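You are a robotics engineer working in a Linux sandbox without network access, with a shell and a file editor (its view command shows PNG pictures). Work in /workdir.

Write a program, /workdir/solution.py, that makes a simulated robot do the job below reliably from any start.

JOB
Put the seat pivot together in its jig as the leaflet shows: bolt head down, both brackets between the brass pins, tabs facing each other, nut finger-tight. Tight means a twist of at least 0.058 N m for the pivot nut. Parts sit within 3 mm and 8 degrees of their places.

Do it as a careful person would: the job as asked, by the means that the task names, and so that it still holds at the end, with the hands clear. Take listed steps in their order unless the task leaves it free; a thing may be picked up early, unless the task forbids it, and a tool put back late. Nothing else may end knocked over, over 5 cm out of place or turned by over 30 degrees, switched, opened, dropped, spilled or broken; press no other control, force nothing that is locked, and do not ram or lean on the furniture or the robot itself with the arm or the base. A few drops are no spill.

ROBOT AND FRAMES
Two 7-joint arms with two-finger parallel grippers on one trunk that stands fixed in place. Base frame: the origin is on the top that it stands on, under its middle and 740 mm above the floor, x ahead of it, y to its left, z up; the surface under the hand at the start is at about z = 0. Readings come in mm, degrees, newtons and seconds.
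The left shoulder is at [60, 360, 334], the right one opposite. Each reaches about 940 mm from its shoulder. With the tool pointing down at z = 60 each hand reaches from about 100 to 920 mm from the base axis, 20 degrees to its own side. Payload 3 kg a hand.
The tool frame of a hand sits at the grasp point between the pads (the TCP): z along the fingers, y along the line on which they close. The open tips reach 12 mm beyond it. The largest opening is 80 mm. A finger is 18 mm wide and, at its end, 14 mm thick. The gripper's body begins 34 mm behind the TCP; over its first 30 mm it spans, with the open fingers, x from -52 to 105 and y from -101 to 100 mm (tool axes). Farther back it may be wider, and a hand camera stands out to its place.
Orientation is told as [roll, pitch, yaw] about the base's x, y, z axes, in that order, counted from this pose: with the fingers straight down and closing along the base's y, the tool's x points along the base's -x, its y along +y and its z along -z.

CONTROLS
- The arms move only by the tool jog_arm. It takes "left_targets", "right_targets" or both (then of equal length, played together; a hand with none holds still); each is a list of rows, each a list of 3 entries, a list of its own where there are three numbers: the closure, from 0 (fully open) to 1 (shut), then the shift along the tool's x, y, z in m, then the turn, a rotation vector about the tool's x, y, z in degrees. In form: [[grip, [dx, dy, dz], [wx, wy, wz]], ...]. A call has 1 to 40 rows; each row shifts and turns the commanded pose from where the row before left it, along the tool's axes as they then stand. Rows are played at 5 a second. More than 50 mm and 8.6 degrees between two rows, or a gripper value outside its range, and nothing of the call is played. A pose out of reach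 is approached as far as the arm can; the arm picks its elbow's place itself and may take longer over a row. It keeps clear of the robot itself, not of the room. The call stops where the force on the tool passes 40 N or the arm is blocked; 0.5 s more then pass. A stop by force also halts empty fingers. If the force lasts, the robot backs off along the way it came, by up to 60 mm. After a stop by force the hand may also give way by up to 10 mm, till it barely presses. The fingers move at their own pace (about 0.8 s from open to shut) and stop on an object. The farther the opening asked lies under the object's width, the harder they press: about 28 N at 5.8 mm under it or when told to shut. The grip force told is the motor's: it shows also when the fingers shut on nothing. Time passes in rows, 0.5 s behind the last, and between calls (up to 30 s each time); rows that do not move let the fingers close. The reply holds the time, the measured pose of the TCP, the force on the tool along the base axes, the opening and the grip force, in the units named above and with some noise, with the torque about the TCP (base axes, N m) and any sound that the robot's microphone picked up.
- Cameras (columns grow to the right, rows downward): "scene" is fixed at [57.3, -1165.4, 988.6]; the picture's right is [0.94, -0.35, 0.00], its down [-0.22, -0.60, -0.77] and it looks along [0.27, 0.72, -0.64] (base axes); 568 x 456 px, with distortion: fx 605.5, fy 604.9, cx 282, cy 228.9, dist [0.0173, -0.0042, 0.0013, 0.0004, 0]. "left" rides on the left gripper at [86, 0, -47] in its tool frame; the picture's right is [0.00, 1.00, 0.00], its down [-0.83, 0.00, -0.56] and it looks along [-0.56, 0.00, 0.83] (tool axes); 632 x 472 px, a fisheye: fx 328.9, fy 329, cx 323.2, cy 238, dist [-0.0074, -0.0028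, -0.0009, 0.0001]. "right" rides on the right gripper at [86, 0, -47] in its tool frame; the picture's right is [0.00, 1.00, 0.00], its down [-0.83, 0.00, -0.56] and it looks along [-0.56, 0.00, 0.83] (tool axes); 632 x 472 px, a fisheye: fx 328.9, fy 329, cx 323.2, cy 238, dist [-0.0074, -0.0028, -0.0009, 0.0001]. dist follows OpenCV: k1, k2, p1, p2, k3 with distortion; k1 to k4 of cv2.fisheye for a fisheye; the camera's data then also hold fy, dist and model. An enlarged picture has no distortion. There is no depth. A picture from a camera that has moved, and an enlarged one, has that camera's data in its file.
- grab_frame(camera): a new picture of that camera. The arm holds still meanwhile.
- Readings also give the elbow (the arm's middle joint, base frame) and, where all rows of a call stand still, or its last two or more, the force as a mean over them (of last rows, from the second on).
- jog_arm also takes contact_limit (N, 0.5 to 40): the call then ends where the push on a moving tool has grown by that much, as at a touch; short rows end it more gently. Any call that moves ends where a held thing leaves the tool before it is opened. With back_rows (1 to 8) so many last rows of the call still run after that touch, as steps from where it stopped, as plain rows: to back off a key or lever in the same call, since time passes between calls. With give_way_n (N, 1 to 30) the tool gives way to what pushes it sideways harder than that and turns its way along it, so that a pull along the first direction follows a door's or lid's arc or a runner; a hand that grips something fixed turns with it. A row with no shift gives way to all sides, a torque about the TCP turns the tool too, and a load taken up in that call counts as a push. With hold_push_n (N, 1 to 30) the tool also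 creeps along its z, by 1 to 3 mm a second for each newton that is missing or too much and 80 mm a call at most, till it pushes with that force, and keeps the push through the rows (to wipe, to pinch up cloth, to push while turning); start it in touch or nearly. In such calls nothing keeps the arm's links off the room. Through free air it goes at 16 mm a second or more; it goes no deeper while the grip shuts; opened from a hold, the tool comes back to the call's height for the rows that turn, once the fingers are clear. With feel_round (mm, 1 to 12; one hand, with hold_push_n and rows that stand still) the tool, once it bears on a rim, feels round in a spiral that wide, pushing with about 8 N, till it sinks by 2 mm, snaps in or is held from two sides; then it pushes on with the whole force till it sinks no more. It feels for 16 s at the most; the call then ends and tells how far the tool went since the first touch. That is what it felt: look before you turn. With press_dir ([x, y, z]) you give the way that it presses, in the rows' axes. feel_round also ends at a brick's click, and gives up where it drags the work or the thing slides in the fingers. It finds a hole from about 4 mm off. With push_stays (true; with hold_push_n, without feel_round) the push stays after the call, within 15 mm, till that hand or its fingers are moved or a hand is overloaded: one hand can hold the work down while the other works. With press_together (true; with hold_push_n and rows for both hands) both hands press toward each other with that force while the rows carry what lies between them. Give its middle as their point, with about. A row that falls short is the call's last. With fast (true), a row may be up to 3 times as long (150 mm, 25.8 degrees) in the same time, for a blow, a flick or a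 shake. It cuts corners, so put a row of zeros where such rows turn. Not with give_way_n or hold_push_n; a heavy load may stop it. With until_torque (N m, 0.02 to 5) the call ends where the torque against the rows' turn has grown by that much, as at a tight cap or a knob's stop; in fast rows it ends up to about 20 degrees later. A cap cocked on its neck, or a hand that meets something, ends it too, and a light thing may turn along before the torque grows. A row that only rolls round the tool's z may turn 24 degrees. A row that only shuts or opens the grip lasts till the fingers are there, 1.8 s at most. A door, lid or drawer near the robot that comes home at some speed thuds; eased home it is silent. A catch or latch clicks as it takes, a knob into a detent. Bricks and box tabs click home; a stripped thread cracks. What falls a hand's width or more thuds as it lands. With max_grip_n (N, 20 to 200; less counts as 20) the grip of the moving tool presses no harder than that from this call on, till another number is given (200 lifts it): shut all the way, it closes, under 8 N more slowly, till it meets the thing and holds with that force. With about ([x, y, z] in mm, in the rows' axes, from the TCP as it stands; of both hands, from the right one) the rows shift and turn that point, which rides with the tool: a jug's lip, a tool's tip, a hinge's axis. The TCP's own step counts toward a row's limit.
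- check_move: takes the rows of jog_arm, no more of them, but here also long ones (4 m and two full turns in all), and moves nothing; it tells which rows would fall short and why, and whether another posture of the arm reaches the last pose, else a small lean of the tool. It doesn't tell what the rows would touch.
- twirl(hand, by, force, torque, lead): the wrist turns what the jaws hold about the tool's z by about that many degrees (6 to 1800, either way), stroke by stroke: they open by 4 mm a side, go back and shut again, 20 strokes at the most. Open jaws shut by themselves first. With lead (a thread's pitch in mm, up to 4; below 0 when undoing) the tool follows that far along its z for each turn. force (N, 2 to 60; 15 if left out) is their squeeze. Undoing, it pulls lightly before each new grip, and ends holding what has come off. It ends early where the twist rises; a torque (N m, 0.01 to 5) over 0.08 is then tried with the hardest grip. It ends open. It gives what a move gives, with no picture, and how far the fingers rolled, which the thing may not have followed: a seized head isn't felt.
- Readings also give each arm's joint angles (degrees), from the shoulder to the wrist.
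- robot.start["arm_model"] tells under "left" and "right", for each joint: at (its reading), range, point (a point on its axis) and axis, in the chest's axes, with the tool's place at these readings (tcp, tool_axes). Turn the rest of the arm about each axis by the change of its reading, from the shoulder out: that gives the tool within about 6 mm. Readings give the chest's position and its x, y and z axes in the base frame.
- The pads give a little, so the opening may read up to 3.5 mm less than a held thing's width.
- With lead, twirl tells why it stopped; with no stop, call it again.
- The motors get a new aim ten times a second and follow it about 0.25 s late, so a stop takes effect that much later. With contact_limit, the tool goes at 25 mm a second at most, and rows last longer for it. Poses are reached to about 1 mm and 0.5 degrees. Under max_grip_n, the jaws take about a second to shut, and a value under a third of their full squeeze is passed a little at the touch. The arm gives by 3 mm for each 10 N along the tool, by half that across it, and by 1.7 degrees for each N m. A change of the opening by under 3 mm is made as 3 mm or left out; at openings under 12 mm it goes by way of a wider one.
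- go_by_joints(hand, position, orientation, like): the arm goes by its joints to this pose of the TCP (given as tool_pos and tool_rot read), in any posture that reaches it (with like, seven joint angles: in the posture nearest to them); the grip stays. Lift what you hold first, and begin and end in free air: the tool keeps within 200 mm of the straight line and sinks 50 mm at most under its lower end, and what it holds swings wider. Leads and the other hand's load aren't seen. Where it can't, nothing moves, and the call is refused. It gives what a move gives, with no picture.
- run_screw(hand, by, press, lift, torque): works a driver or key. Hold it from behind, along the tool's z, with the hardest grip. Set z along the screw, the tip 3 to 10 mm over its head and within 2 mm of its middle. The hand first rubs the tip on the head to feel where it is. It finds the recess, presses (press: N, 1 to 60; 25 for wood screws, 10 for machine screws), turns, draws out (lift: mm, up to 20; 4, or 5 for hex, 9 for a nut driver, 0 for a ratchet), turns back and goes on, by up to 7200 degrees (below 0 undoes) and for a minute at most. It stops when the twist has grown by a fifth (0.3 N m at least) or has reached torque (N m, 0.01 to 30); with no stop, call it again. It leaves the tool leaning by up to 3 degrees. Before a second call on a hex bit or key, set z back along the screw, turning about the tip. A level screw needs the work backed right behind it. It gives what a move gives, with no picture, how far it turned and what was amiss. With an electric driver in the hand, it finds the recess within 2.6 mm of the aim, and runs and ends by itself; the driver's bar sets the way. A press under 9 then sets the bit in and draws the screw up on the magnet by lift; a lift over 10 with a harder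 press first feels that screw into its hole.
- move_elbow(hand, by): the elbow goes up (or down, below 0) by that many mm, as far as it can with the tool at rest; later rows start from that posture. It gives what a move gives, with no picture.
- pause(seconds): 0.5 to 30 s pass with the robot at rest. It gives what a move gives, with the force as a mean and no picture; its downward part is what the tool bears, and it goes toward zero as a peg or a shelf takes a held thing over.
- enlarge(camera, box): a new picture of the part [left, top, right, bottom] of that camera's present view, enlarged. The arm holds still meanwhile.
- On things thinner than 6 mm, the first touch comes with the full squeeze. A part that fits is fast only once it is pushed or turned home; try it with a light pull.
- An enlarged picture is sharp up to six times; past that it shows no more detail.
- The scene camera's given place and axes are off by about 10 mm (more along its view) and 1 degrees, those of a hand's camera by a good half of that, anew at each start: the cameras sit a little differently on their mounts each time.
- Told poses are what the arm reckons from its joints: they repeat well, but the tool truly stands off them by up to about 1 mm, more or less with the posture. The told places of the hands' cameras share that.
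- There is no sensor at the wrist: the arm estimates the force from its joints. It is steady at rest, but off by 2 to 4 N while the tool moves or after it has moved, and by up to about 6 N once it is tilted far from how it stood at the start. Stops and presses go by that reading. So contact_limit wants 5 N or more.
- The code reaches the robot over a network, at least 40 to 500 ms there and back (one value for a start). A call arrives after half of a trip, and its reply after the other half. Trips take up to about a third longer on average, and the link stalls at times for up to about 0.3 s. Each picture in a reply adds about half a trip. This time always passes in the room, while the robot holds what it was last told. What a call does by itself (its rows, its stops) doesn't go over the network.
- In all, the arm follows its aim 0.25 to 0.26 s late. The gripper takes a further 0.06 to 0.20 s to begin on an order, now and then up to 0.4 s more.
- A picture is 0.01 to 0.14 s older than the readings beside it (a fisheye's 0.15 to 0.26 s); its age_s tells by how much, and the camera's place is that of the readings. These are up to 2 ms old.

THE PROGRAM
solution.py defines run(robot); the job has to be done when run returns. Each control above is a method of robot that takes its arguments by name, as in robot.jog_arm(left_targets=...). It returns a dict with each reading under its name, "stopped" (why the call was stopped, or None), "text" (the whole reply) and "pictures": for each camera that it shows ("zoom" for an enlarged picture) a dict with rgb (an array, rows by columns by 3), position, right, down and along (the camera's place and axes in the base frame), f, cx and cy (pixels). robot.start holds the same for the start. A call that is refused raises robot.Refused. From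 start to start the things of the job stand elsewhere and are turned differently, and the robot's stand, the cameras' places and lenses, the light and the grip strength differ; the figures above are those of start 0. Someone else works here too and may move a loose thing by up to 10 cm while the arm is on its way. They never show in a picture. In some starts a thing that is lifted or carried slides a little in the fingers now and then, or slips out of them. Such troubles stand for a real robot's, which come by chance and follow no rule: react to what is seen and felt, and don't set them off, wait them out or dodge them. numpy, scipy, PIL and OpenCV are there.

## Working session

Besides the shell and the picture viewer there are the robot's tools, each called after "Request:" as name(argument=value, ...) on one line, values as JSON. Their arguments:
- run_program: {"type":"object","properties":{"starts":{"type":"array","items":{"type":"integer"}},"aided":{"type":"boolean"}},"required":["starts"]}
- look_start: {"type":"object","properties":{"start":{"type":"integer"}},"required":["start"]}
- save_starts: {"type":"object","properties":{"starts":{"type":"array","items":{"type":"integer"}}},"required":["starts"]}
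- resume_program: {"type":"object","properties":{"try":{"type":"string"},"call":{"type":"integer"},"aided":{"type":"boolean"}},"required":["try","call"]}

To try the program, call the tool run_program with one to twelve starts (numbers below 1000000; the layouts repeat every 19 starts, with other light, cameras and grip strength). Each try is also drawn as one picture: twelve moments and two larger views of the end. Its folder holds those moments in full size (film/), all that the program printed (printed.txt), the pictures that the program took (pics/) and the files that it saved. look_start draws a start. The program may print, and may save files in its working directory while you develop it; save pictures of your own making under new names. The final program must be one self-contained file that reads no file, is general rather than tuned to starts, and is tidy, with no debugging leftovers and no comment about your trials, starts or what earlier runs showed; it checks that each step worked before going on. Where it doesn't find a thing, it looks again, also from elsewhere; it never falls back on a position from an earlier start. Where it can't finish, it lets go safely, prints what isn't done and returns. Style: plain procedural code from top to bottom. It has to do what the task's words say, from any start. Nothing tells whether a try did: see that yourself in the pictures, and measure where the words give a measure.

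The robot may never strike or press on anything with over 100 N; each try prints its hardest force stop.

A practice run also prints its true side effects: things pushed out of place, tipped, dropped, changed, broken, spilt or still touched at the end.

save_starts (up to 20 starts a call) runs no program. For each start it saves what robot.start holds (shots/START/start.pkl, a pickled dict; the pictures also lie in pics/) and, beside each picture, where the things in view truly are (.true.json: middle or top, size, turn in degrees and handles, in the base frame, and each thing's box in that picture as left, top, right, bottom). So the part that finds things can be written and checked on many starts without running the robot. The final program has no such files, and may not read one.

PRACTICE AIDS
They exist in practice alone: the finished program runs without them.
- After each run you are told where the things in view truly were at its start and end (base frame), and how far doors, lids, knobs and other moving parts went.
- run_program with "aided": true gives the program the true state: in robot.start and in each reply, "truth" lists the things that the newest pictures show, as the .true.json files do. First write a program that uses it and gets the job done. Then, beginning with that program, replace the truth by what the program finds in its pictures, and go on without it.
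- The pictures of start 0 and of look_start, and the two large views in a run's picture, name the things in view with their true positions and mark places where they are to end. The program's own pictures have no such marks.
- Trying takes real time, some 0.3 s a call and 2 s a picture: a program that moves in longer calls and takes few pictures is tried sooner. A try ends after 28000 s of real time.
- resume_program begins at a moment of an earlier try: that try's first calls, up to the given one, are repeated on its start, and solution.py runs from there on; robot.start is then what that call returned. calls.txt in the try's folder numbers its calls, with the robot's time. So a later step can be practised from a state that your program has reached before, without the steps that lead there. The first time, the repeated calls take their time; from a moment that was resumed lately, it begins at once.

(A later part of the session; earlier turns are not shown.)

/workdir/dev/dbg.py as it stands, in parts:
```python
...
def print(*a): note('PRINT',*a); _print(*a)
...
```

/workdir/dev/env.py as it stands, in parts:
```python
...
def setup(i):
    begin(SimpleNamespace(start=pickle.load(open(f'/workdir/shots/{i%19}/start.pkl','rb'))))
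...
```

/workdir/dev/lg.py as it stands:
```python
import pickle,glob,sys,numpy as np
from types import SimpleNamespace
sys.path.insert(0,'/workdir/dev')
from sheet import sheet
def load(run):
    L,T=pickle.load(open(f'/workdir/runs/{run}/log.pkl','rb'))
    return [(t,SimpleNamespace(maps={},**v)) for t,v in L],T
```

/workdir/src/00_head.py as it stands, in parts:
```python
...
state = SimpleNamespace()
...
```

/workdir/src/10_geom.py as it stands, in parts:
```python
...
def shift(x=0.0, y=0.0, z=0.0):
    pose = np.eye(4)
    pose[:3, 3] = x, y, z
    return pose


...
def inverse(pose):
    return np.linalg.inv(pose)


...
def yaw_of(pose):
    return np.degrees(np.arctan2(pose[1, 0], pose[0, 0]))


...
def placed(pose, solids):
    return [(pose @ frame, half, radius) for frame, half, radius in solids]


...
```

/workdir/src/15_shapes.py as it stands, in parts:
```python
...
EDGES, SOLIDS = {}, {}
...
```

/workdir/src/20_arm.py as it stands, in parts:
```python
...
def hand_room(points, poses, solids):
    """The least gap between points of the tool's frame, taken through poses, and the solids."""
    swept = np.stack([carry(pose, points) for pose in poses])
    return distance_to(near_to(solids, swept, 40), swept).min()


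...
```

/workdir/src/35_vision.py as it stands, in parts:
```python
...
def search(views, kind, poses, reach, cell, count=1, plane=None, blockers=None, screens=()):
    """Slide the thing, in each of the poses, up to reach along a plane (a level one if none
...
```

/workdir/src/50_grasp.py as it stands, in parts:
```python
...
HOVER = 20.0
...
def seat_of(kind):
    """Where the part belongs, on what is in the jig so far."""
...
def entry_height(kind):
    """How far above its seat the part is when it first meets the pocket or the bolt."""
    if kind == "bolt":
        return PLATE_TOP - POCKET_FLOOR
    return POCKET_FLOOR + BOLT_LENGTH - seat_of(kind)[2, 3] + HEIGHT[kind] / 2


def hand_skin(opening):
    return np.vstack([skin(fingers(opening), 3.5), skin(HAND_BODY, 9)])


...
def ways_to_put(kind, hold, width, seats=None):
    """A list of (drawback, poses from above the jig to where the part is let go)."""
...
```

```bash
cd /workdir && cat src/30_cam.py src/35_vision.py src/40_survey.py
```

```text
# ---------------------------------------------------------------- pictures

def as_view(picture, hand):
    """A picture with what is needed to measure in it."""
    u, _, v = np.linalg.svd(np.array([picture["right"], picture["down"], picture["along"]]).T)
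    told = shift(*picture["position"])
    told[:3, :3] = u @ v
    return SimpleNamespace(
        rgb=picture["rgb"], told=told, hand=hand, tool=tool_pose(hand), maps={},
        opening=state.reading[hand + "_finger_gap"], dist=picture.get("dist"),
        focal=np.array([picture["f"], picture.get("fy", picture["f"])]),
        middle=np.array([picture["cx"], picture["cy"]]))


def camera_of(view):
    return view.told @ state.mount[view.hand]


def project(view, points):
    """Pixels of points that are given in the camera's frame."""
    flat, depth = points[..., :2], points[..., 2:]
    if view.dist is None:
        return flat / np.maximum(depth, 1e-3) * view.focal + view.middle
    angle = np.arctan2(np.linalg.norm(flat, axis=-1, keepdims=True), depth)
    bent = angle * np.polyval(np.r_[view.dist[::-1], 1], angle ** 2)
    return unit(flat) * bent * view.focal + view.middle


def pixels_of(view, points):
    return project(view, carry(inverse(camera_of(view)), points))


def in_frame(view, pixels, margin=4):
    size = np.array(view.rgb.shape[1::-1])
    return ((pixels > margin) & (pixels < size - 1 - margin)).all(-1)


def present_view(hand):
    """The hand camera's lens and place as it now stands, without a new picture."""
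    view = as_view(state.robot.start["pictures"][hand], hand)
    view.told = tool_pose(hand) @ state.camera_in_tool[hand]
    return view


def enlarge(hand, box):
    return as_view(command("enlarge", camera=hand, box=box)["pictures"]["zoom"], hand)


def close_up(hand, point, radius):
    """An enlarged picture of the ball of this radius round point."""
    view = present_view(hand)
    middle = pixels_of(view, point)
    half = radius / np.linalg.norm(point - camera_of(view)[:3, 3]) * view.focal[0]
    low = np.maximum(middle - max(half, 30), 0)
    high = np.minimum(middle + max(half, 30), view.rgb.shape[1::-1])
    if (high - low < 20).any():
        raise Setback("the place to look at is out of the camera's view")
    view = enlarge(hand, [*low.tolist(), *high.tolist()])
    view.target = point
    return view


def viewing_pose(point, yaw, distance, slant, lean=0.0):
    """The tool pose whose camera sees point from this distance, slant degrees off plumb."""
    eye = shift(*point) @ turn(z=yaw) @ turn(y=-slant) @ shift(z=distance)
    return pointing_down(eye[:3, 3], yaw, lean) @ shift(*-CAMERA_PLACE)


def in_sight(eye, point, solids):
    line = point + np.linspace(25, np.linalg.norm(eye - point), 60)[:, None] * unit(eye - point)
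    return distance_to(solids, line).min() > 10


def go_to_look(hands, point, distance, slant, yaws, leave_out=()):
    """Bring a hand camera to see point, from the first of the yaws that suits. Returns both."""
    options = []
    for hand in hands:
        points = hand_points(hand, 12)
        for rank, yaw in enumerate(yaws):
            for extra, lean in ((0, 0), (0, -25), (50, 0), (50, -25), (130, -25)):
                pose = viewing_pose(point, yaw, distance + extra, slant, lean)
                if (hand_room(points, [pose], obstacles()) > 25
                        and in_sight(carry(pose, CAMERA_PLACE), point, obstacles(leave_out))):
                    cost, goal = best_posture(hand, [pose])
                    cost += 0.3 * rank + extra / 40 - lean / 50 + 2 * hands.index(hand)
                    options.append((cost, hand, yaw, goal))
                    if cost < 2 + 0.3 * rank:
                        break
            if options and min(option[0] for option in options) < 1.5 + 0.3 * rank:
                break
    for cost, hand, yaw, goal in sorted(options, key=lambda option: option[0])[:4]:
        if np.isfinite(cost):
            try:
                park(OTHER[hand])
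                go_to_posture(hand, goal)
                play(hand, still(hand))
                return hand, yaw
            except Setback as setback:
                print("Trying another view:", setback)
    raise Setback("no place to look from")


# ---------------------------------------------------------------- measuring in pictures

def tone_of(view, blur):
    """The picture's log colours, in which an edge is as strong in shade as in the sun."""
    if blur not in view.maps:
        view.maps[blur] = cv2.GaussianBlur(np.log(view.rgb.astype(np.float32) + 15), (0, 0), blur)
    return view.maps[blur]


def own_hand(view):
    return placed(view.tool, HAND_BODY[:1] + fingers(view.opening))


def hidden(solids, eye, points, depth):
    """Which points are seen from eye only through more than depth of a solid."""
    result = np.zeros(len(points), bool)
    start = points + 1.5 * unit(eye - points)
    for solid in solids:
        frame, half, _ = solid
        local = (start - frame[:3, 3]) @ frame[:3, :3]
        run = (eye - start) @ frame[:3, :3] + 1e-9
        one, two = (-half + depth - local) / run, (half - depth - local) / run
        enter = np.maximum(np.minimum(one, two).max(1), 0)
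        leave = np.minimum(np.maximum(one, two).min(1), 1)
        hit = np.flatnonzero((enter < leave) & ~result)
        if len(hit):
            parts = np.linspace(enter[hit], leave[hit], 7)[1:-1, :, None]
            inside = distance_to([solid], start[hit] + parts * (eye - start[hit]))
            result[hit] = inside.min(0) < -depth
    return result


def facing(edges, eye):
    """The edges that face the eye, which is given in their own frame."""
    sight = eye - edges[:, :3]
    first, second = (edges[:, 6:9] * sight).sum(1) > 0, (edges[:, 9:12] * sight).sum(1) > 0
    return edges[np.where(edges[:, 12] > 0, first != second, first | second)]


def shown_edges(view, kind, pose, blockers):
    """The edges of a thing at pose that this view shows, in the thing's frame."""
    eye = camera_of(view)[:3, 3]
    edges = facing(EDGES[kind], carry(inverse(pose), eye))
    points = carry(pose, edges[:, :3])
    keep = in_frame(view, pixels_of(view, points))
    edges, points = edges[keep], points[keep]
    return edges[~(hidden(placed(pose, SOLIDS[kind]), eye, points, 0.6)
                   | hidden(blockers + own_hand(view), eye, points, -0.5))]


def plan_of(view, plane, count, cell, screens=()):
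    """The picture laid onto the x-y plane of a pose, and where that plane is truly seen."""
    ticks = cell * np.arange(-count, count + 1)
    grid = carry(plane, np.stack(np.broadcast_arrays(ticks[None], ticks[:, None], 0), -1))
    pixels = pixels_of(view, grid).astype(np.float32)
    eye = camera_of(view)[:3, 3]
    shrink = cell * view.focal[0] / np.linalg.norm(plane[:3, 3] - eye)
    tone = tone_of(view, float(np.clip(round(shrink * 0.8) / 2, 0.5, 6)))
    plan = cv2.remap(tone, pixels[..., 0], pixels[..., 1], cv2.INTER_LINEAR,
                     borderMode=cv2.BORDER_REPLICATE)
    coarse = grid[::3, ::3]
    covered = hidden(own_hand(view) + list(screens), eye, coarse.reshape(-1, 3), -0.5)
    covered = np.kron(covered.reshape(coarse.shape[:2]), np.ones((3, 3), bool))
    covered = covered[:len(ticks), :len(ticks)]
    return plan, in_frame(view, pixels, 2) & ~covered


def gradients(plan):
    """The squares and the product of the colour gradient's two components."""
    plan = cv2.GaussianBlur(plan, (0, 0), 0.6)
    gx, gy = cv2.Scharr(plan, -1, 1, 0) / 16, cv2.Scharr(plan, -1, 0, 1) / 16
    return (gx * gx).sum(2), (gx * gy).sum(2), (gy * gy).sum(2)


def edge_maps(plan, seen):
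    """For twelve directions: how well each cell shows an edge that runs that way."""
    xx, xy, yy = gradients(plan)
    strength = (xx + yy) / (xx + yy + 0.2 ** 2)
    across = np.arctan2(2 * xy, xx - yy) / 2
    maps = np.stack([strength * np.sin(across - a) ** 12 for a in np.arange(12) * np.pi / 12])
    maps = [(m + cv2.dilate(m, np.ones((3, 3)))) / 2 for m in maps.astype(np.float32)]
    maps = maps - 0.7 * np.mean(maps, 0)
    return np.where(seen, maps, 0.1).astype(np.float32)


def search(views, kind, poses, reach, cell, count=1, plane=None, blockers=None, screens=()):
    """Slide the thing, in each of the poses, up to reach along a plane (a level one if none
    is given). Returns the best places as (score, pose)."""
    if plane is None:
        plane = shift(*carry(poses[0], EDGES[kind][:, :3].mean(0)))
    to_plane, slide = inverse(plane), int(np.ceil(reach / cell))
    templates = []
    for view in views:
        eye = carry(to_plane, camera_of(view)[:3, 3])
        templates.append([])
        for pose in poses:
            edges = (shown_edges(view, kind, pose, blockers) if blockers is not None else
                     facing(EDGES[kind], carry(inverse(pose), camera_of(view)[:3, 3])))
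            edges = moved_edges(to_plane @ pose, edges)
            ends = np.stack([edges[:, :3], edges[:, :3] + 0.1 * edges[:, 3:6]]) - eye
            ends = eye[:2] - ends[..., :2] * eye[2] / ends[..., 2:]
            way = np.arctan2(*(ends[1] - ends[0]).T[::-1]) * 12 / np.pi
            rows = np.c_[np.round(way) % 12, np.round(ends[0] / cell)].astype(int)
            rows = rows[np.sort(np.unique(rows, axis=0, return_index=True)[1])]
            templates[-1].append(rows[::1 + len(rows) // 130])
    size = max(np.abs(rows[:, 1:]).max(initial=0) for each in templates for rows in each)
    maps = [edge_maps(*plan_of(view, plane, size + slide, cell, screens)) for view in views]
    found = []
    for i, pose in enumerate(poses):
        score = np.zeros((2 * slide + 1,) * 2, np.float32)
        for layers, each in zip(maps, templates):
            for way, x, y in each[i] + (0, size, size):
                score += layers[way, y:y + 2 * slide + 1, x:x + 2 * slide + 1]
        score /= max(1, sum(len(each[i]) for each in templates))
        for _ in range(min(count, 3)):
            y, x = np.unravel_index(score.argmax(), score.shape)
            found.append((float(score[y, x]), plane @ shift(cell * (x - slide), cell * (y - slide))
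                          @ to_plane @ pose))
            score[max(0, y - 4):y + 5, max(0, x - 4):x + 5] = -1
    best = []
    for score, pose in sorted(found, key=lambda pair: -pair[0]):
        if all(apart(kind, pose, other) > 3 * cell for _, other in best):
            best.append((score, pose))
            if len(best) == count:
                break
    return best


def apart(kind, one, other):
    """How far the thing's points lie apart in two poses, at the most."""
    points = EDGES[kind][::25, :3]
    return np.linalg.norm(carry(one, points) - carry(other, points), axis=1).max()


def edge_offsets(view, pixels, normals, sigma):
    """Look for edges across the model's. Returns their offsets, weights and supports."""
    blur = float(np.clip(round(sigma / 2) / 2, 1, 3))
    step = 0.6 * blur
    marks = step * np.arange(-int(3 * sigma / step) - 3, int(3 * sigma / step) + 4)
    sideways = np.c_[-normals[:, 1], normals[:, 0]]
    lines = []
    for side in (-3, -1.5, 0, 1.5, 3):
        at = pixels[:, None] + marks[:, None] * normals[:, None] + side * sideways[:, None]
        at = at.astype(np.float32)
        lines.append(cv2.remap(tone_of(view, blur), at[..., 0], at[..., 1], cv2.INTER_CUBIC,
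                               borderMode=cv2.BORDER_REPLICATE))
    profile = np.mean(lines, 0)
    slope = np.linalg.norm(profile[:, 2:] - profile[:, :-2], axis=2) * 2.1
    slant = np.linalg.norm(lines[3] - lines[1], axis=2)[:, 2:-2] * 0.83 * blur
    before, here, after = slope[:, :-2], slope[:, 1:-1], slope[:, 2:]
    peak = (here > before) & (here >= after)
    offset = marks[2:-2] + peak * step / 2 * (before - after) / np.minimum(
        before - 2 * here + after, -1e-9)
    votes = peak * here ** 2 / (here ** 2 + 0.12 ** 2 + (2.5 * slant) ** 2)
    votes *= np.exp(-offset ** 2 / (2 * sigma ** 2))
    total = votes.sum(1) + 1e-9
    mean = (votes * offset).sum(1) / total
    spread = (votes * (offset - mean[:, None]) ** 2).sum(1) / total
    return mean, total / (total + 0.2) / (1 + spread / (0.5 * sigma) ** 2), votes.max(1)


def nudged(pose, change):
    return pose @ shift(*change[:3]) @ turn(*change[3:6])


def refine(views, kind, pose, slack, start, blockers=(), about=None, mount_play=0.0, rounds=12,
           wobble=0.35):
    """Fit the thing's edges to those in the pictures, from at most about start mm off.

    slack tells how far it may shift along and turn about the axes of the pose about (its
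    own if none is given). Several views may each be off by about wobble mm. With mount_play
    the camera's seat on its hand is fitted too. Returns the share of the edges that the
    pictures bear out, and the pose.
    """
    hand = views[0].hand
    mount = state.mount[hand]
    about = pose if about is None else about
    inner = inverse(about) @ pose
    wobble *= len(views) > 1
    prior = np.r_[slack, mount_play * np.array([6, 6, 6, 0.7, 0.7, 0.7]), [wobble] * 2 * len(views)]
    free = np.flatnonzero(prior)
    x, support = np.zeros(len(prior)), [0.0]
    for done in np.minimum(1, np.arange(rounds) / (rounds - 3)):
        now = nudged(about, x) @ inner
        square, pull, support = np.diag(prior[free] ** -2.0), -x[free] / prior[free] ** 2, []
        for k, view in enumerate(views):
            edges = shown_edges(view, kind, now, list(blockers))
            if len(edges) < 8:
                continue
            seen = moved_edges(inverse(camera_of(view)) @ now, edges)
            scale = view.focal[0] / np.median(seen[:, 2])
            pixels = project(view, seen[:, :3])
            runs = (project(view, seen[:, :3] + 0.01 * seen[:, 3:6]) - pixels) / 0.01 / scale
            normals = unit(runs)[:, ::-1] * (-1, 1)
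            rates = normals[:, :, None] * view.focal[0] / seen[:, 2:3, None]
            rates = np.c_[rates[..., 0], -(rates[..., 0] * seen[:, :2]).sum(1) / seen[:, 2]]
            own = rates @ (inverse(camera_of(view)) @ nudged(about, x))[:3, :3]
            slopes = np.zeros((len(edges), len(prior)))
            slopes[:, :3] = rates @ (inverse(camera_of(view)) @ about)[:3, :3]
            slopes[:, 3:6] = np.radians(np.cross(carry(inner, edges[:, :3]), own))
            slopes[:, 6:12] = -np.c_[rates, np.radians(np.cross(seen[:, :3], rates))]
            slopes[:, 12 + 2 * k:14 + 2 * k] = scale * normals
            finest = max(1.0, 0.13 * scale)
            sigma = max(finest, start * scale) ** (1 - done) * finest ** done
            offsets, weights, votes = edge_offsets(
                view, pixels + scale * x[12 + 2 * k:14 + 2 * k], normals, sigma)
            weights *= np.minimum(1, (runs ** 2).sum(1) * 4) / sigma ** 2
            square += slopes[:, free].T @ (weights[:, None] * slopes[:, free])
            pull += slopes[:, free].T @ (weights * offsets)
            support += list(votes)
        x[free] += np.linalg.solve(square, pull)
        state.mount[hand] = nudged(mount, x[6:12])
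    return float(np.sum(support) / (len(support) + 10)), nudged(about, x) @ inner


def cell_for(view, point):
    return max(0.45, 2.2 * np.linalg.norm(camera_of(view)[:3, 3] - point) / view.focal[0])


def match(view, kind, poses, plane, reach, slack, blockers=(), about=None):
    """Search along the plane, then refine the first pose and the best finds about the plane's
    origin, or the pose about. Returns the best (support, pose)."""
    cell = cell_for(view, plane[:3, 3])
    guesses = [poses[0]] + [pose for _, pose in search([view], kind, poses, reach, cell, 3, plane,
                                                       list(blockers))]
    about = shift(*plane[:3, 3]) if about is None else about
    fits = [refine([view], kind, guess, slack, 1.5 * cell, blockers,
                   guess @ inverse(poses[0]) @ about) for guess in guesses]
    return max(fits, key=lambda fit: fit[0] + 0.02 * (fit is fits[0]))


# ---------------------------------------------------------------- the work place

STATIONS = [("left", 230), ("left", -20), ("right", -250), ("right", -540)]
ON_TABLE = (10, 10, 0, 0, 0, 5)
SOLIDS["unknown"] = [block((380, -500, 0), (790, 200, 270))]


def add_thing(kind, pose):
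    state.things.append(SimpleNamespace(kind=kind, pose=pose, fitted=False))
    return state.things[-1]


def forget(thing):
    state.things = [other for other in state.things if other is not thing]


def the(kind):
    return next(thing for thing in state.things if thing.kind == kind)


def solids_of(*kinds):
    return [solid for thing in state.things if thing.kind in kinds
            for solid in placed(thing.pose, SOLIDS[thing.kind])]


def go_to_station(hand, x, y):
    travel(hand, pointing_down((x, y, 440), 0, -28) @ shift(*-CAMERA_PLACE))
    play(hand, still(hand))


def find_fixture(views, kind, ahead, yaws, level, cell):
    """The best fit of a large thing on the table, searched round a point ahead of each view."""
    found = []
    for view in views:
        middle = shift(*camera_of(view)[:2, 3] + (ahead, 0))
        poses = [middle @ turn(z=yaw) for yaw in yaws]
        for score, pose in search([view], kind, poses, 220, cell, 3, middle @ shift(z=level),
                                  screens=solids_of("leaflet", "jig", "board")):
            support, pose = refine([view], kind, pose, ON_TABLE, 5)
            found.append((support + score, pose))
    return max(found, key=lambda pair: pair[0])


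def note_fixtures(wide, closer):
    """Find the leaflet, the jig and the two boards in pictures from above."""
    state.things = []
    pose = find_fixture(wide[1:3], "leaflet", 270, range(-120, -60, 2), 0, 4)[1]
    fits = [refine(wide[1:], "leaflet", pose @ shift(x), ON_TABLE, 8, rounds=7, wobble=3)
            for x in range(-180, 181, 20)]
    add_thing("leaflet", max(fits, key=lambda fit: fit[0])[1])
    add_thing("jig", find_fixture(wide, "jig", 0, range(0, 360, 3), 14, 3)[1])
    for kind in ("board", "rest"):
        pose = find_fixture(wide, kind, 0, range(0, 360, 3), 7, 4)[1]
        fits = [refine(closer, kind, pose @ turn(z=yaw), ON_TABLE, 4, wobble=1) for yaw in (0, 180)]
        note(kind, [round(fit[0], 3) for fit in fits])
        add_thing(kind, max(fits, key=lambda fit: fit[0])[1])
    add_thing("bolt", the("board").pose @ shift(*CUP, 8 + BOLT_LENGTH))


def survey():
    """Take wide and closer pictures of the table from above."""
    for hand in HANDS:
        glide(hand, shift(z=max(0, 430 - tool_pose(hand)[2, 3])) @ tool_pose(hand))
    add_thing("unknown", np.eye(4))
    wide, closer = [], []
    for hand, y in STATIONS:
        go_to_station(hand, 330, y)
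        wide.append(enlarge(hand, [105, 21, 535, 451]))
        closer += [close_up(hand, np.array([x, y, 0.0]), 170) for x in (210, 480)]
    return wide, closer


def calibrate(hand):
    """Find how the camera truly sits on the hand, from views of the jig from all round."""
    jig = the("jig")
    marks = np.array([(x, y, PLATE_TOP) for x in (-24, 82) for y in (-24, 66)])
    middle = carry(jig.pose, (25, 15, 25))
    views, sightings = [], []
    for yaw, distance, slant in ((-90, 230, 30), (-30, 330, 12), (30, 210, 35), (90, 230, 30),
                                 (145, 300, 15)):
        try:
            go_to_look([hand], middle, distance, slant, [yaw, yaw - 25, yaw + 25], [jig])
        except Setback as setback:
            print("Leaving out a view of the jig:", setback)
            continue
        view = close_up(hand, middle, 105)
        poses = [jig.pose @ turn(z=yaw) for yaw in range(-4, 5)]
        pose = search([view], "jig", poses, 30, 1.0, plane=shift(*middle[:2], PLATE_TOP))[0][1]
        support, pose = refine([view], "jig", pose, (8, 8, 8, 1, 1, 2), 3, rounds=16)
        if support > 0.4:
            views.append(view)
            sightings.append(inverse(camera_of(view)) @ pose)
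    if len(views) < 3:
        raise Setback("the jig could not be made out with the %s camera" % hand)

    def misses(x):
        pose = jig.pose @ shift(*x[6:8]) @ turn(z=x[8])
        gaps = [carry(view.told @ nudged(np.eye(4), x) @ sighting, marks) - carry(pose, marks)
                for view, sighting in zip(views, sightings)]
        return np.r_[np.ravel(gaps), x[:3] / 6, x[3:6] / 0.7]

    x = least_squares(misses, np.zeros(9), loss="soft_l1").x
    state.mount[hand] = nudged(np.eye(4), x)
    jig.pose = refine(views, "jig", jig.pose @ shift(*x[6:8]) @ turn(z=x[8]), ON_TABLE, 1.0,
                      mount_play=0.5)[1]
```

```bash
cd /workdir && cat src/45_find.py dev/dbg.py dev/env.py dev/t_plan.py dev/t_stock.py dev/pics.py dev/build.py
```

```text
# ---------------------------------------------------------------- finding the parts

ORDER = ["bolt", "lower bracket", "washer", "spacer", "tube", "spacer", "washer",
         "upper bracket", "nut"]
SMALL = ("washer", "spacer", "tube", "nut")
BRACKETS = ("lower bracket", "upper bracket")
BRACKET_MIDDLE = np.array([42.0, 24.0, 0.0])
ARM_FEET = [block((-90, y - 100, 0), (135, y + 100, 330), 50) for y in (-360, 360)]
FIXED = ("leaflet", "jig", "board", "rest")


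def fitted_solids():
    return [solid for thing in state.things if thing.fitted
            for solid in placed(thing.pose, SOLIDS[thing.kind])]


def level_at(x, y):
    """The height of what a small thing would rest on here."""
    levels = np.array([16.0, 10.0, 8.0])
    probes = np.c_[np.tile((x, y), (3, 1)), levels - 1]
    return levels[distance_to(solids_of("jig", "board", "rest"), probes) < 0].max(initial=0.0)


def resting_poses(kind, level):
    """The ways in which a small part may rest on this level: upright ones, then lying ones."""
    upright = [shift(z=level + HEIGHT[kind] / 2)]
    if kind == "nut":
        upright = [upright[0] @ turn(z=yaw) @ turn(x=flip)
                   for flip in (0, 180) for yaw in range(0, 60, 12)]
    lying = [shift(z=level + RADIUS[kind]) @ turn(z=yaw) @ turn(y=90) for yaw in range(0, 180, 10)]
    return [upright, lying] if kind in ("spacer", "tube") else [upright]


def redness(view, kind, pose):
    """How much redder than grey the picture is on the thing's surface."""
    pixels = pixels_of(view, carry(pose, 0.8 * skin(SOLIDS[kind], 4)))
    pixels = pixels[in_frame(view, pixels)].astype(int)
    if not len(pixels):
        return 0.0
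    return np.percentile(tone_of(view, 1.0)[pixels[:, 1], pixels[:, 0]] @ (1, -0.5, -0.5), 65)


def sightings_at(view, point, reach, kinds=SMALL):
    """Which small parts fit the picture about point: a list of (merit, kind, pose)."""
    eye = camera_of(view)[:3, 3]
    cell = max(0.5, 1.4 * np.linalg.norm(eye - point) / view.focal[0])
    blockers = near_to(solids_of(*FIXED), np.array([eye, point]), 30)
    levels = {level_at(*point[:2] + step) for step in arc((0, 0), 4, 0, 270, 4)}
    on_rib = np.linalg.norm(carry(inverse(the("board").pose), point)[:2] - RIBS, axis=1).min() < 20
    found = []
    for kind in kinds:
        for level in levels:
            for poses in resting_poses(kind, level):
                height = poses[0][2, 3] + (HEIGHT[kind] / 2 if len(poses) == 1 else 0)
                place = eye + (point - eye) * (height - eye[2]) / (point[2] - eye[2])
                score, pose = search([view], kind, [shift(*place[:2]) @ pose for pose in poses],
                                     reach + HEIGHT[kind] / 2, cell, plane=shift(*place))[0]
                support, pose = refine([view], kind, pose, (2, 2, 0.5, 0, 0, 6), 1.5 * cell,
                                       blockers, shift(*pose[:3, 3]), rounds=7)
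                red = redness(view, kind, pose)
                wanted = {"tube": red - 0.5, "washer": red - 0.35}.get(kind, 0.25 - red)
                odd = (pose[2, 2] < -0.5) + (on_rib != (kind == "washer"))
                merit = float(support + score + np.clip(2 * wanted, -0.5, 0) - 0.2 * odd)
                if distance_to(blockers, carry(pose, skin(SOLIDS[kind], 6))).min() > -4:
                    found.append((merit, kind, pose))
    return sorted(found, key=lambda sighting: -sighting[0])


def spots(view, middle, reach):
    """Places where a small part may lie, as (strength, point): edges run all ways there."""
    plane = shift(middle[0], middle[1], 12)
    plan, seen = plan_of(view, plane, reach, 1.0)
    pooled = [cv2.GaussianBlur(np.maximum(layer, 0) * seen, (0, 0), 6)
              for layer in edge_maps(plan, seen)]
    strength = np.sort(pooled, 0)[:7].mean(0)
    red = cv2.GaussianBlur(plan @ np.float32((1, -0.5, -0.5)) * seen, (0, 0), 6)
    strength += 0.05 * np.clip(red - 0.55, 0, 1)
    rows, columns = np.nonzero((strength == cv2.dilate(strength, np.ones((11, 11))))
                               & (strength > 0.06))
    points = carry(plane, np.c_[columns - reach, rows - reach, 0 * rows])
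    eye = camera_of(view)[:3, 3]
    clear = ~hidden(screens(), eye, points, -2.5)
    return list(zip(strength[rows, columns][clear], points[clear]))


def screens():
    """Known things that look like small parts, or hide them."""
    solids = FIXTURES + ARM_FEET
    solids += solids_of("leaflet", "bolt", *BRACKETS) + fitted_solids()
    solids += placed(the("jig").pose, SOLIDS["jig"][2:] + [post(0, 0, 8, 10, 17)])
    solids += placed(the("rest").pose, SOLIDS["rest"][1:])
    return solids + placed(the("board").pose, SOLIDS["board"][1:2])


def tilted(pose, leans):
    """A bracket's pose, and the same leaning by each (direction, angle) about its middle."""
    middle = shift(*BRACKET_MIDDLE)
    return [pose] + [pose @ middle @ turn(z=way) @ turn(x=angle) @ turn(z=-way) @ inverse(middle)
                     for way, angle in leans]


def bracket_at(views, kind, pose, reach, spread):
    """The best fit of a bracket within reach of pose and spread degrees of its yaw."""
    middle = carry(pose, BRACKET_MIDDLE)
    cell = max(1.0, 2.5 * np.linalg.norm(camera_of(views[0])[:3, 3] - middle) / views[0].focal[0])
    leans = [(way, angle) for way in range(0, 360, 45) for angle in (17, 32)]
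    poses = [leaning for yaw in yaw_of(pose) + np.arange(-spread, spread + 1, 4) for leaning in
             tilted(shift(*middle) @ turn(z=yaw) @ shift(*-BRACKET_MIDDLE), leans)]
    blockers = solids_of("leaflet") + placed(the("rest").pose, SOLIDS["rest"][1::2])
    fits = [refine(views, kind, guess, (5, 5, 12, 10, 10, 5), 2 * cell, blockers,
                   shift(*carry(guess, BRACKET_MIDDLE)), rounds=14)
            for _, guess in [(0, pose)] + search(views[:1], kind, poses, reach, cell, 4)]
    return max(fits, key=lambda fit: fit[0])


def bracket_sightings(views):
    """Fits of the brackets in pictures from above: a list of (merit, kind, pose)."""
    leans = [(way, angle) for angle, first in ((22, 0), (36, 22)) for way in range(first, 360, 45)]
    outlines = []
    for view in views:
        plane = shift(view.target[0], view.target[1], 22)
        poses = [leaning for yaw in range(0, 360, 6) for leaning in
                 tilted(plane @ turn(z=yaw) @ shift(*-BRACKET_MIDDLE), leans)]
        outlines += [(score, view, pose) for score, pose in search(
            [view], "strip", poses, 200, 3.0, 40, plane, screens=solids_of("leaflet") + ARM_FEET)]
    found, tried = [], []
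    for score, view, pose in sorted(outlines, key=lambda outline: -outline[0]):
        middle = carry(pose, BRACKET_MIDDLE)
        if sum(np.linalg.norm(middle - other) < 40 for other in tried) < 2 and len(tried) < 12:
            tried.append(middle)
            for kind in BRACKETS:
                support, fit = bracket_at([view], kind, pose, 12, 8)
                found.append((support + score, kind, fit))
    return found


def middle_of(kind, pose):
    return carry(pose, BRACKET_MIDDLE) if kind in BRACKETS else pose[:3, 3]


def loose(kind):
    return [thing for thing in state.things if thing.kind == kind and not thing.fitted]


def still_wanted(kind):
    return ORDER.count(kind) - sum(thing.kind == kind for thing in state.things)


def adopt(sightings, spacing):
    """Note the likeliest of the sightings as parts, as many of each kind as are missing."""
    taken = []
    for merit, kind, pose in sorted(sightings, key=lambda sighting: -sighting[0]):
        middle = middle_of(kind, pose)
        if (merit > 0.7 and still_wanted(kind) > 0
                and all(np.linalg.norm((middle - other)[:2]) > spacing for other in taken)):
            add_thing(kind, pose)
            taken.append(middle)


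def note_parts(views):
    """Replace what is known of the loose parts by what these pictures from above show."""
    state.things = [thing for thing in state.things if thing.fitted or thing.kind in FIXED]
    if still_wanted("bolt"):
        add_thing("bolt", the("board").pose @ shift(*CUP, 8 + BOLT_LENGTH))
    state.leads = bracket_sightings(views) if still_wanted("upper bracket") else []
    adopt(state.leads, 40)
    small = [(camera_of(view)[:3, 3], sighting) for view in views
             for _, point in spots(view, view.target, 230)
             for sighting in sightings_at(view, point, 5)]
    adopt([sighting for _, sighting in small if sighting[1] == "tube"], 16)
    small = [(merit, kind, pose) for eye, (merit, kind, pose) in small if merit > 0.7 and (
        kind == "tube" or not hidden(solids_of("tube"), eye, pose[None, :3, 3], -2)[0])]
    adopt(small, 16)
    state.leads += small


def take_stock(offset):
    """Look the whole table over for the loose parts."""
    views = []
    for hand, y in STATIONS:
        try:
            go_to_station(hand, 330 + offset, y + offset)
        except Setback as setback:
            print("Leaving out a view of the table:", setback)
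            continue
        views += [close_up(hand, np.array([x, y + offset, 0.0]), 170) for x in (210, 480)]
    note_parts(views)


def hands_for(point):
    return ["right", "left"] if point[1] < -60 else ["left", "right"]


def inspect(kind, pose):
    """Look closely at a place where a part may lie. Returns the part that is there, if any."""
    middle = middle_of(kind, pose)
    here = [thing for thing in state.things if not thing.fitted and thing.kind not in FIXED
            and (thing.kind in BRACKETS) == (kind in BRACKETS)
            and np.linalg.norm((middle_of(thing.kind, thing.pose) - middle)[:2]) < 14]
    yaws = [0, 40, -40, 80, -80, 120, -120, 180]
    hand, yaw = go_to_look(hands_for(middle), middle, 220 if kind in BRACKETS else 185, 22, yaws, here)
    if kind in BRACKETS:
        views = [close_up(hand, middle, 80)]
        first = bracket_at(views, kind, pose, 15, 12)[1]
        go_to_look([hand], middle, 220, 32, yaw + np.array([90, -90, 130, -130, 55, -55, 180]), here)
        views.append(close_up(hand, middle, 80))
        fits = [(*bracket_at(views, each, first, 5, 4), each) for each in BRACKETS]
        support, pose, kind = max(fits, key=lambda fit: fit[0])
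        found = support > 0.5
        note(kind, [round(fit[0], 2) for fit in fits], pose[:3, 3], tilt_of(pose), view=views[1], items=[(kind, pose)])
    elif kind == "bolt":
        view = close_up(hand, middle - 8 * pose[:3, 2], 28)
        support, pose = bolt_at(view, pose, 8)
        note("bolt", support, pose[:3, 3], view=view, items=[(kind, pose)])
        found = support > 0.45
    else:
        view = close_up(hand, middle, 24 + HEIGHT[kind] / 2)
        sightings = sightings_at(view, middle, 10)
        merit, kind, pose = sightings[0] if sightings else (0, kind, pose)
        found = merit > 0.8
        note("small", [(round(m, 2), k) for m, k, _ in sightings[:4]], pose[:3, 3], view=view, items=[(kind, pose)])
    for thing in here:
        forget(thing)
    state.leads = [lead for lead in state.leads
                   if np.linalg.norm((middle_of(*lead[1:]) - middle)[:2]) > 10]
    return add_thing(kind, pose) if found else None


def facing_plane(view, point):
    """The plane through point that lies square to the camera's line of sight."""
    sight = unit(camera_of(view)[:3, 3] - point)
    side = unit(np.cross(sight, camera_of(view)[:3, 1]))
    plane = shift(*point)
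    plane[:3, :3] = np.c_[side, np.cross(sight, side), sight]
    return plane


def bolt_at(view, pose, reach, blockers=()):
    """The fit of the upright bolt's end near pose."""
    return match(view, "bolt", [pose], pose, reach, (2, 2, 0.4, 0, 0, 0), blockers)


def locate(kind):
    """The next loose part of this kind, seen from nearby."""
    for offset in (0, 45, -45, None):
        tried = []
        while len(tried) < 5:
            leads = sorted((lead for lead in state.leads if lead[1] == kind and lead[0] > 0.7),
                           key=lambda lead: -lead[0])
            poses = [thing.pose for thing in loose(kind)] + [lead[2] for lead in leads]
            poses = [pose for pose in poses if not any(pose is other for other in tried)]
            if not poses:
                break
            tried.append(poses[0])
            try:
                thing = inspect(kind, poses[0])
            except Setback as setback:
                print("Could not look at a %s: %s" % (kind, setback))
                continue
            if thing is not None and thing.kind == kind:
                return thing
        if offset is not None:
            print("Looking for the %s again" % kind)
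            take_stock(offset)
    raise Setback("the %s was not found" % kind)




import pickle,time,os,traceback,sys
LOG=[]; CALLS=[0]; T0=time.time()
np.set_printoptions(precision=2,suppress=True,linewidth=170)
def _fmt(a): return '%.2f'%a if isinstance(a,float) else str(a)
def _draw(view,items):
    im=(255*(view.rgb/255.)**.7).astype(np.uint8).copy()
    for j,(kind,pose) in enumerate(items):
        e=shown_edges(view,kind,pose,[])
        for u in pixels_of(view,carry(pose,e[:,:3])): cv2.circle(im,(int(u[0]*16),int(u[1]*16)),14,[(0,255,0),(255,0,255)][j%2],-1,cv2.LINE_AA,4)
    return im
def note(*a,view=None,items=()):
    tag=''
    if view is not None:
        os.makedirs('n',exist_ok=True); n=len(LOG); LOG.append(1); tag='[%d]'%n
        cv2.imwrite('n/%03d.jpg'%n,_draw(view,items)[...,::-1])
        pickle.dump(({k:x for k,x in vars(view).items() if k!='maps'},items,dict(state.mount),[vars(t) for t in state.things],a),open('n/%03d.pkl'%n,'wb'))
    open('notes.txt','a').write(' '.join(['c%d %.0fs'%(CALLS[0],state.reading['clock']),tag]+[_fmt(x) for x in a])+'\n')
_print=print
def print(*a): note('PRINT',*a); _print(*a)
_command=command
def command(name,**a):
    CALLS[0]+=1; r=_command(name,**a)
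    if r.get('stopped') and name!='twirl' and 'contact_limit' not in a: note('STOPPED',name,r['stopped'])
    return r
def _snap(tag):
    pickle.dump({k:v for k,v in vars(state).items() if k not in('robot','reading')}|{'reading':{k:v for k,v in state.reading.items() if k!='pictures'}},open('state_%d.pkl'%CALLS[0],'wb')); note('=====',tag,'cpu %.0f real %.0f'%(time.process_time(),time.time()-T0))
_pick_up=pick_up
def pick_up(kind): _snap('pick '+kind); return _pick_up(kind)
_put_in_place=put_in_place
def put_in_place(hand): _snap('put '+hand); return _put_in_place(hand)
_run=run
def run(robot):
    try: _run(robot)
    except Exception: note(traceback.format_exc()[-900:]); _print('CRASH')
    note('END cpu %.0f real %.0f'%(time.process_time(),time.time()-T0))
import sys,pickle,time,os
sys.path.insert(0,'/workdir/dev')
from build import build
from lg import *
exec(compile(build(os.environ.get('PARTS','0,1,2,3,4,5,6').split(',')),'<src>','exec'))
np.set_printoptions(precision=1,suppress=True,linewidth=170)
def setup(i):
    begin(SimpleNamespace(start=pickle.load(open(f'/workdir/shots/{i%19}/start.pkl','rb'))))
def survey_log(i): setup(i); return load('%s_start%d'%('006' if i<10 else '007',i))
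def draw(view,items,blockers=(),gamma=0.7):
    im=(255*(view.rgb/255.)**gamma).astype(np.uint8).copy()
    for j,(kind,pose) in enumerate(items):
        e=shown_edges(view,kind,pose,list(blockers))
        for u in pixels_of(view,carry(pose,e[:,:3])): cv2.circle(im,(int(u[0]*16),int(u[1]*16)),16,[(0,255,0),(255,0,255),(255,255,0),(0,255,255)][j%4],-1,cv2.LINE_AA,4)
    return im
def truths(T,name): return [t for t in T if name in t['name']]
def cal_log(run):
    setup(int(run.split('start')[1])); L,T=load(run); m,th=pickle.load(open(f'/workdir/runs/{run}/state.pkl','rb'))
    state.mount=m; state.things=[SimpleNamespace(kind=k,pose=p,fitted=False) for k,p in th if k in SOLIDS]; return L,T
def bright(v,g=0.7): return (255*(v.rgb/255.)**g).astype(np.uint8)
def rough_log(i):
    """survey log with the mounts roughly fitted to the true boards"""
    L,T=survey_log(i); f=f'/workdir/dev/cache/rough{i}.pkl'
    if not os.path.exists(f):
        W=[v for t,v in L if t=='wide']; th=[]
        for h,kind,V in(('left','board',W[:2]),('right','rest',W[2:])):
            t=truths(T,{'rest':'bracket rest'}.get(kind,kind))[0]; p=shift(*t['centre'][:2])@turn(z=t['yaw'])
            q=max([refine([v],kind,search([v],kind,[p],30,2)[0][1],ON_TABLE,3) for v in V],key=lambda r:r[0])[1]
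            state.mount[h]=shift(*V[0].told[:3,:3].T@(p[:3,3]-q[:3,3])); refine(V,kind,p,(.3,.3,0,0,0,.3),4,mount_play=1,rounds=20); th.append((kind,p))
        th+=[('leaflet',find_fixture(W[1:3],"leaflet",270,range(-120,-60,2),0,4)[1]),('jig',find_fixture(W[1:3],'jig',0,range(-100,-80,2),14,3)[1])]
        os.makedirs('/workdir/dev/cache',exist_ok=True); pickle.dump((state.mount,th),open(f,'wb'))
    state.mount,th=pickle.load(open(f,'rb')); state.things=[SimpleNamespace(kind=k,pose=p,fitted=False) for k,p in th]; return L,T
def note(*a): print(*a)
def zooms(L):
    S=[v for t,v in L if t=='survey']
    for j,v in enumerate(S): v.target=np.array([(210,480)[j%2],v.told[1,3],0])
    return S
from env import *
import env; env.note=lambda *a:LAST.append(a[1]); LAST=[]
def truth_things(i):
    L,T=rough_log(i); th=pickle.load(open(f'cache/things{i}.pkl','rb')); state.things=[t for t in th if t.kind in FIXED+BRACKETS+('bolt',)]
    for t in T:
        k=t['name'].split()[-1]
        if k in SMALL:
            c=t['centre']; lev=level_at(*c[:2]); lying=t['tilt']>45
            if lying:
                m=[x for x in th if x.kind==k and np.linalg.norm(x.pose[:2,3]-c[:2])<8]; a=np.degrees(np.arctan2(*m[0].pose[1::-1,2])) if m else yaw_of(the('board').pose)
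                add_thing(k,shift(*c[:2],RADIUS[k])@turn(z=a)@turn(y=90))
            else: add_thing(k,shift(*c[:2],lev+HEIGHT[k]/2)@turn(z=t['yaw']))
    for h in HANDS: state.reading[h+'_joint angles']=READY
if __name__=='__main__':
  for i in map(int,sys.argv[1:]):
    truth_things(i); out=[]; t0=time.time()
    for k in ORDER:
        if not loose(k): out.append('-'); add_thing(k,seat_of(k)).fitted=True; continue
        t=loose(k)[0]; t1=time.time()
        try:
            h,poses,w=plan_grasp(t); G=inverse(t.pose)@poses[1]
            out.append('%s:%s%.1f/%d%s'%(k[:2],h[0],LAST[-1],180-tilt_of(poses[1]),G[:3,3].round().astype(int).tolist() if k in BRACKETS else '')+('(%ds)'%(time.time()-t1) if time.time()-t1>8 else ''))
        except Setback as e: out.append(k[:2]+':NONE')
        t.pose=seat_of(k); t.fitted=True
    print(i,' '.join(out).replace(', ',','),round(time.time()-t0),flush=True)
from env import *
for i in map(int,sys.argv[1:]):
    L,T=rough_log(i); t0=time.time(); note_parts(zooms(L)); out=[]
    for t in T:
        k=t['name'].replace(' hinge','').replace('leather ','').replace('pivot ','')
        if k in ORDER and k!='bolt':
            c=np.array(t['centre']); cen=lambda kk,p:carry(p,(33,37,0)) if kk in BRACKETS else p[:3,3]
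            m=[x.kind for x in state.things if x.kind in ORDER and np.linalg.norm((cen(x.kind,x.pose)-c)[:2])<(25 if k in BRACKETS else 8)]
            if k not in m: out.append((k,m,[round(l[0],2) for l in state.leads if l[1]==k and np.linalg.norm((cen(k,l[2])-c)[:2])<10][:3],[(round(l[0],2),l[2][:2,3].round().tolist()) for l in sorted(state.leads,key=lambda l:-l[0]) if l[1]==k][:4]))
    print(i,out,len(state.leads),round(time.time()-t0),flush=True)
    pickle.dump(state.things,open(f'cache/things{i}.pkl','wb'))
import sys,glob,numpy as np
from PIL import Image
sys.path.insert(0,'/workdir/dev'); from sheet import sheet
d=sorted(glob.glob('/workdir/runs/%s'%sys.argv[1]))[-1]; ids=[int(x) for x in sys.argv[2:]]
n=len(ids); sheet([np.array(Image.open(f'{d}/n/{i:03d}.jpg').resize((632,632))) for i in ids],'/workdir/v/a.png',min(n,3 if n<7 else 4),labels=ids,scale=1 if n<3 else .7 if n<7 else .55)
import sys,glob
def build(pats,extra=()):
    fs=sorted(f for p in pats for f in glob.glob(f'/workdir/src/{p}*.py'))
    return ''.join(open(f).read() for f in fs+list(extra))
if __name__=='__main__':
    open('/workdir/solution.py','w').write(build(sys.argv[1].split(','),sys.argv[2:]).rstrip()+'\n')
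```

```bash
cd /workdir && ls runs/012_start3 | head -30 && tail -22 runs/012_start3/notes.txt | cut -c1-220 && cat >> dev/env.py <<'EOF'
def restore(path):
    """load a state_<call>.pkl snapshot"""
    import re
    setup(int(re.search(r'start(\d+)',path).group(1))); d=pickle.load(open('/workdir/runs/'+path,'rb'))
    for k,v in d.items(): setattr(state,k,v)
def noted(path):
    """load an annotated view n/NNN.pkl -> view, items"""
    import re
    setup(int(re.search(r'start(\d+)',path).group(1))); v,items,m,th,a=pickle.load(open('/workdir/runs/'+path,'rb'))
    state.mount=m; state.things=[SimpleNamespace(**t) for t in th]; return SimpleNamespace(maps={},**v),items
EOF
cat > dev/t.py <<'EOF'
from env import *
restore('012_start3/state_135.pkl'); h='left'; held=state.held[h]; hold=inverse(held.pose)
print(hold)
kind=held.kind; seat,entry=seat_of(kind),entry_height(kind); tool=seat@hold
pts=hand_skin(held.width+8); 
for t in state.things:
    if t.kind in('jig','bolt','leaflet'): print(t.kind,np.array([hand_room(pts,[shift(z=z)@tool],placed(t.pose,SOLIDS[t.kind])) for z in np.r_[np.arange(entry+HOVER,0,-10),0]]))
print(ways_to_put(kind,hold,held.width)); print(tool, yaw_of(seat))
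EOF
cd dev && python3 t.py
```

```text
calls.txt
film
film.png
n
notes.txt
pics
printed.txt
solution.py
state_102.pkl
state_135.pkl
state_69.pkl
state_86.pkl
c102 188s  ===== pick lower bracket cpu 71 real 218
c116 219s [8] lower bracket [0.76, 0.64] [ 290.48 -318.64   21.71] 0.01
c116 219s  grasp cost 3.56
c127 253s [9] before grasp lower bracket 0.77 [-0.36 -0.66  0.17]
c131 261s  at grasp [-0.09 -0.21 -0.31]
c135 265s [10] held lower bracket 0.82 [-0.31  0.9   0.42] [ 0.29 -0.07 -0.52] 20.80
c135 265s  ===== put left cpu 86 real 285
c135 265s  Traceback (most recent call last):
  File "solution.py", line 1787, in run
    try: _run(robot)
         ~~~~^^^^^^^
  File "solution.py", line 1750, in run
    put_in_place(pick_up(kind))
    ~~~~~~~~~~~~^^^^^^^^^^^^^^^
  File "solution.py", line 1784, in put_in_place
    def put_in_place(hand): _snap('put '+hand); return _put_in_place(hand)
                                                       ~~~~~~~~~~~~~^^^^^^
  File "solution.py", line 1709, in put_in_place
    raise Setback("the %s cannot be put in place as it is held" % kind)
<run_path>.Setback: the lower bracket cannot be put in place as it is held

c135 265s  END cpu 86 real 285
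[[ 0.6 -0.8  0.1 32.6]
 [-0.7 -0.6 -0.1 71.8]
 [ 0.2  0.  -1.  12.2]
 [ 0.   0.   0.   1. ]]
leaflet [58.6 53.6 48.6 43.6 38.6 33.6 28.6 23.6 18.6 13.6  8.6  3.6  1.4]
jig [37.9 33.  30.8 30.7 30.7 30.7 25.2 19.6 18.  16.7 15.3  5.3  0.8]
bolt [50.1 46.2 43.6 38.5 35.5 26.7 19.  14.5 14.2 14.2  9.4  9.4  9.4]
[]
[[  -0.7   -0.6   -0.1  441.4]
 [  -0.6    0.8   -0.1 -162.9]
 [   0.2    0.    -1.    30. ]
 [   0.     0.     0.     1. ]] -90.16221226428692
```

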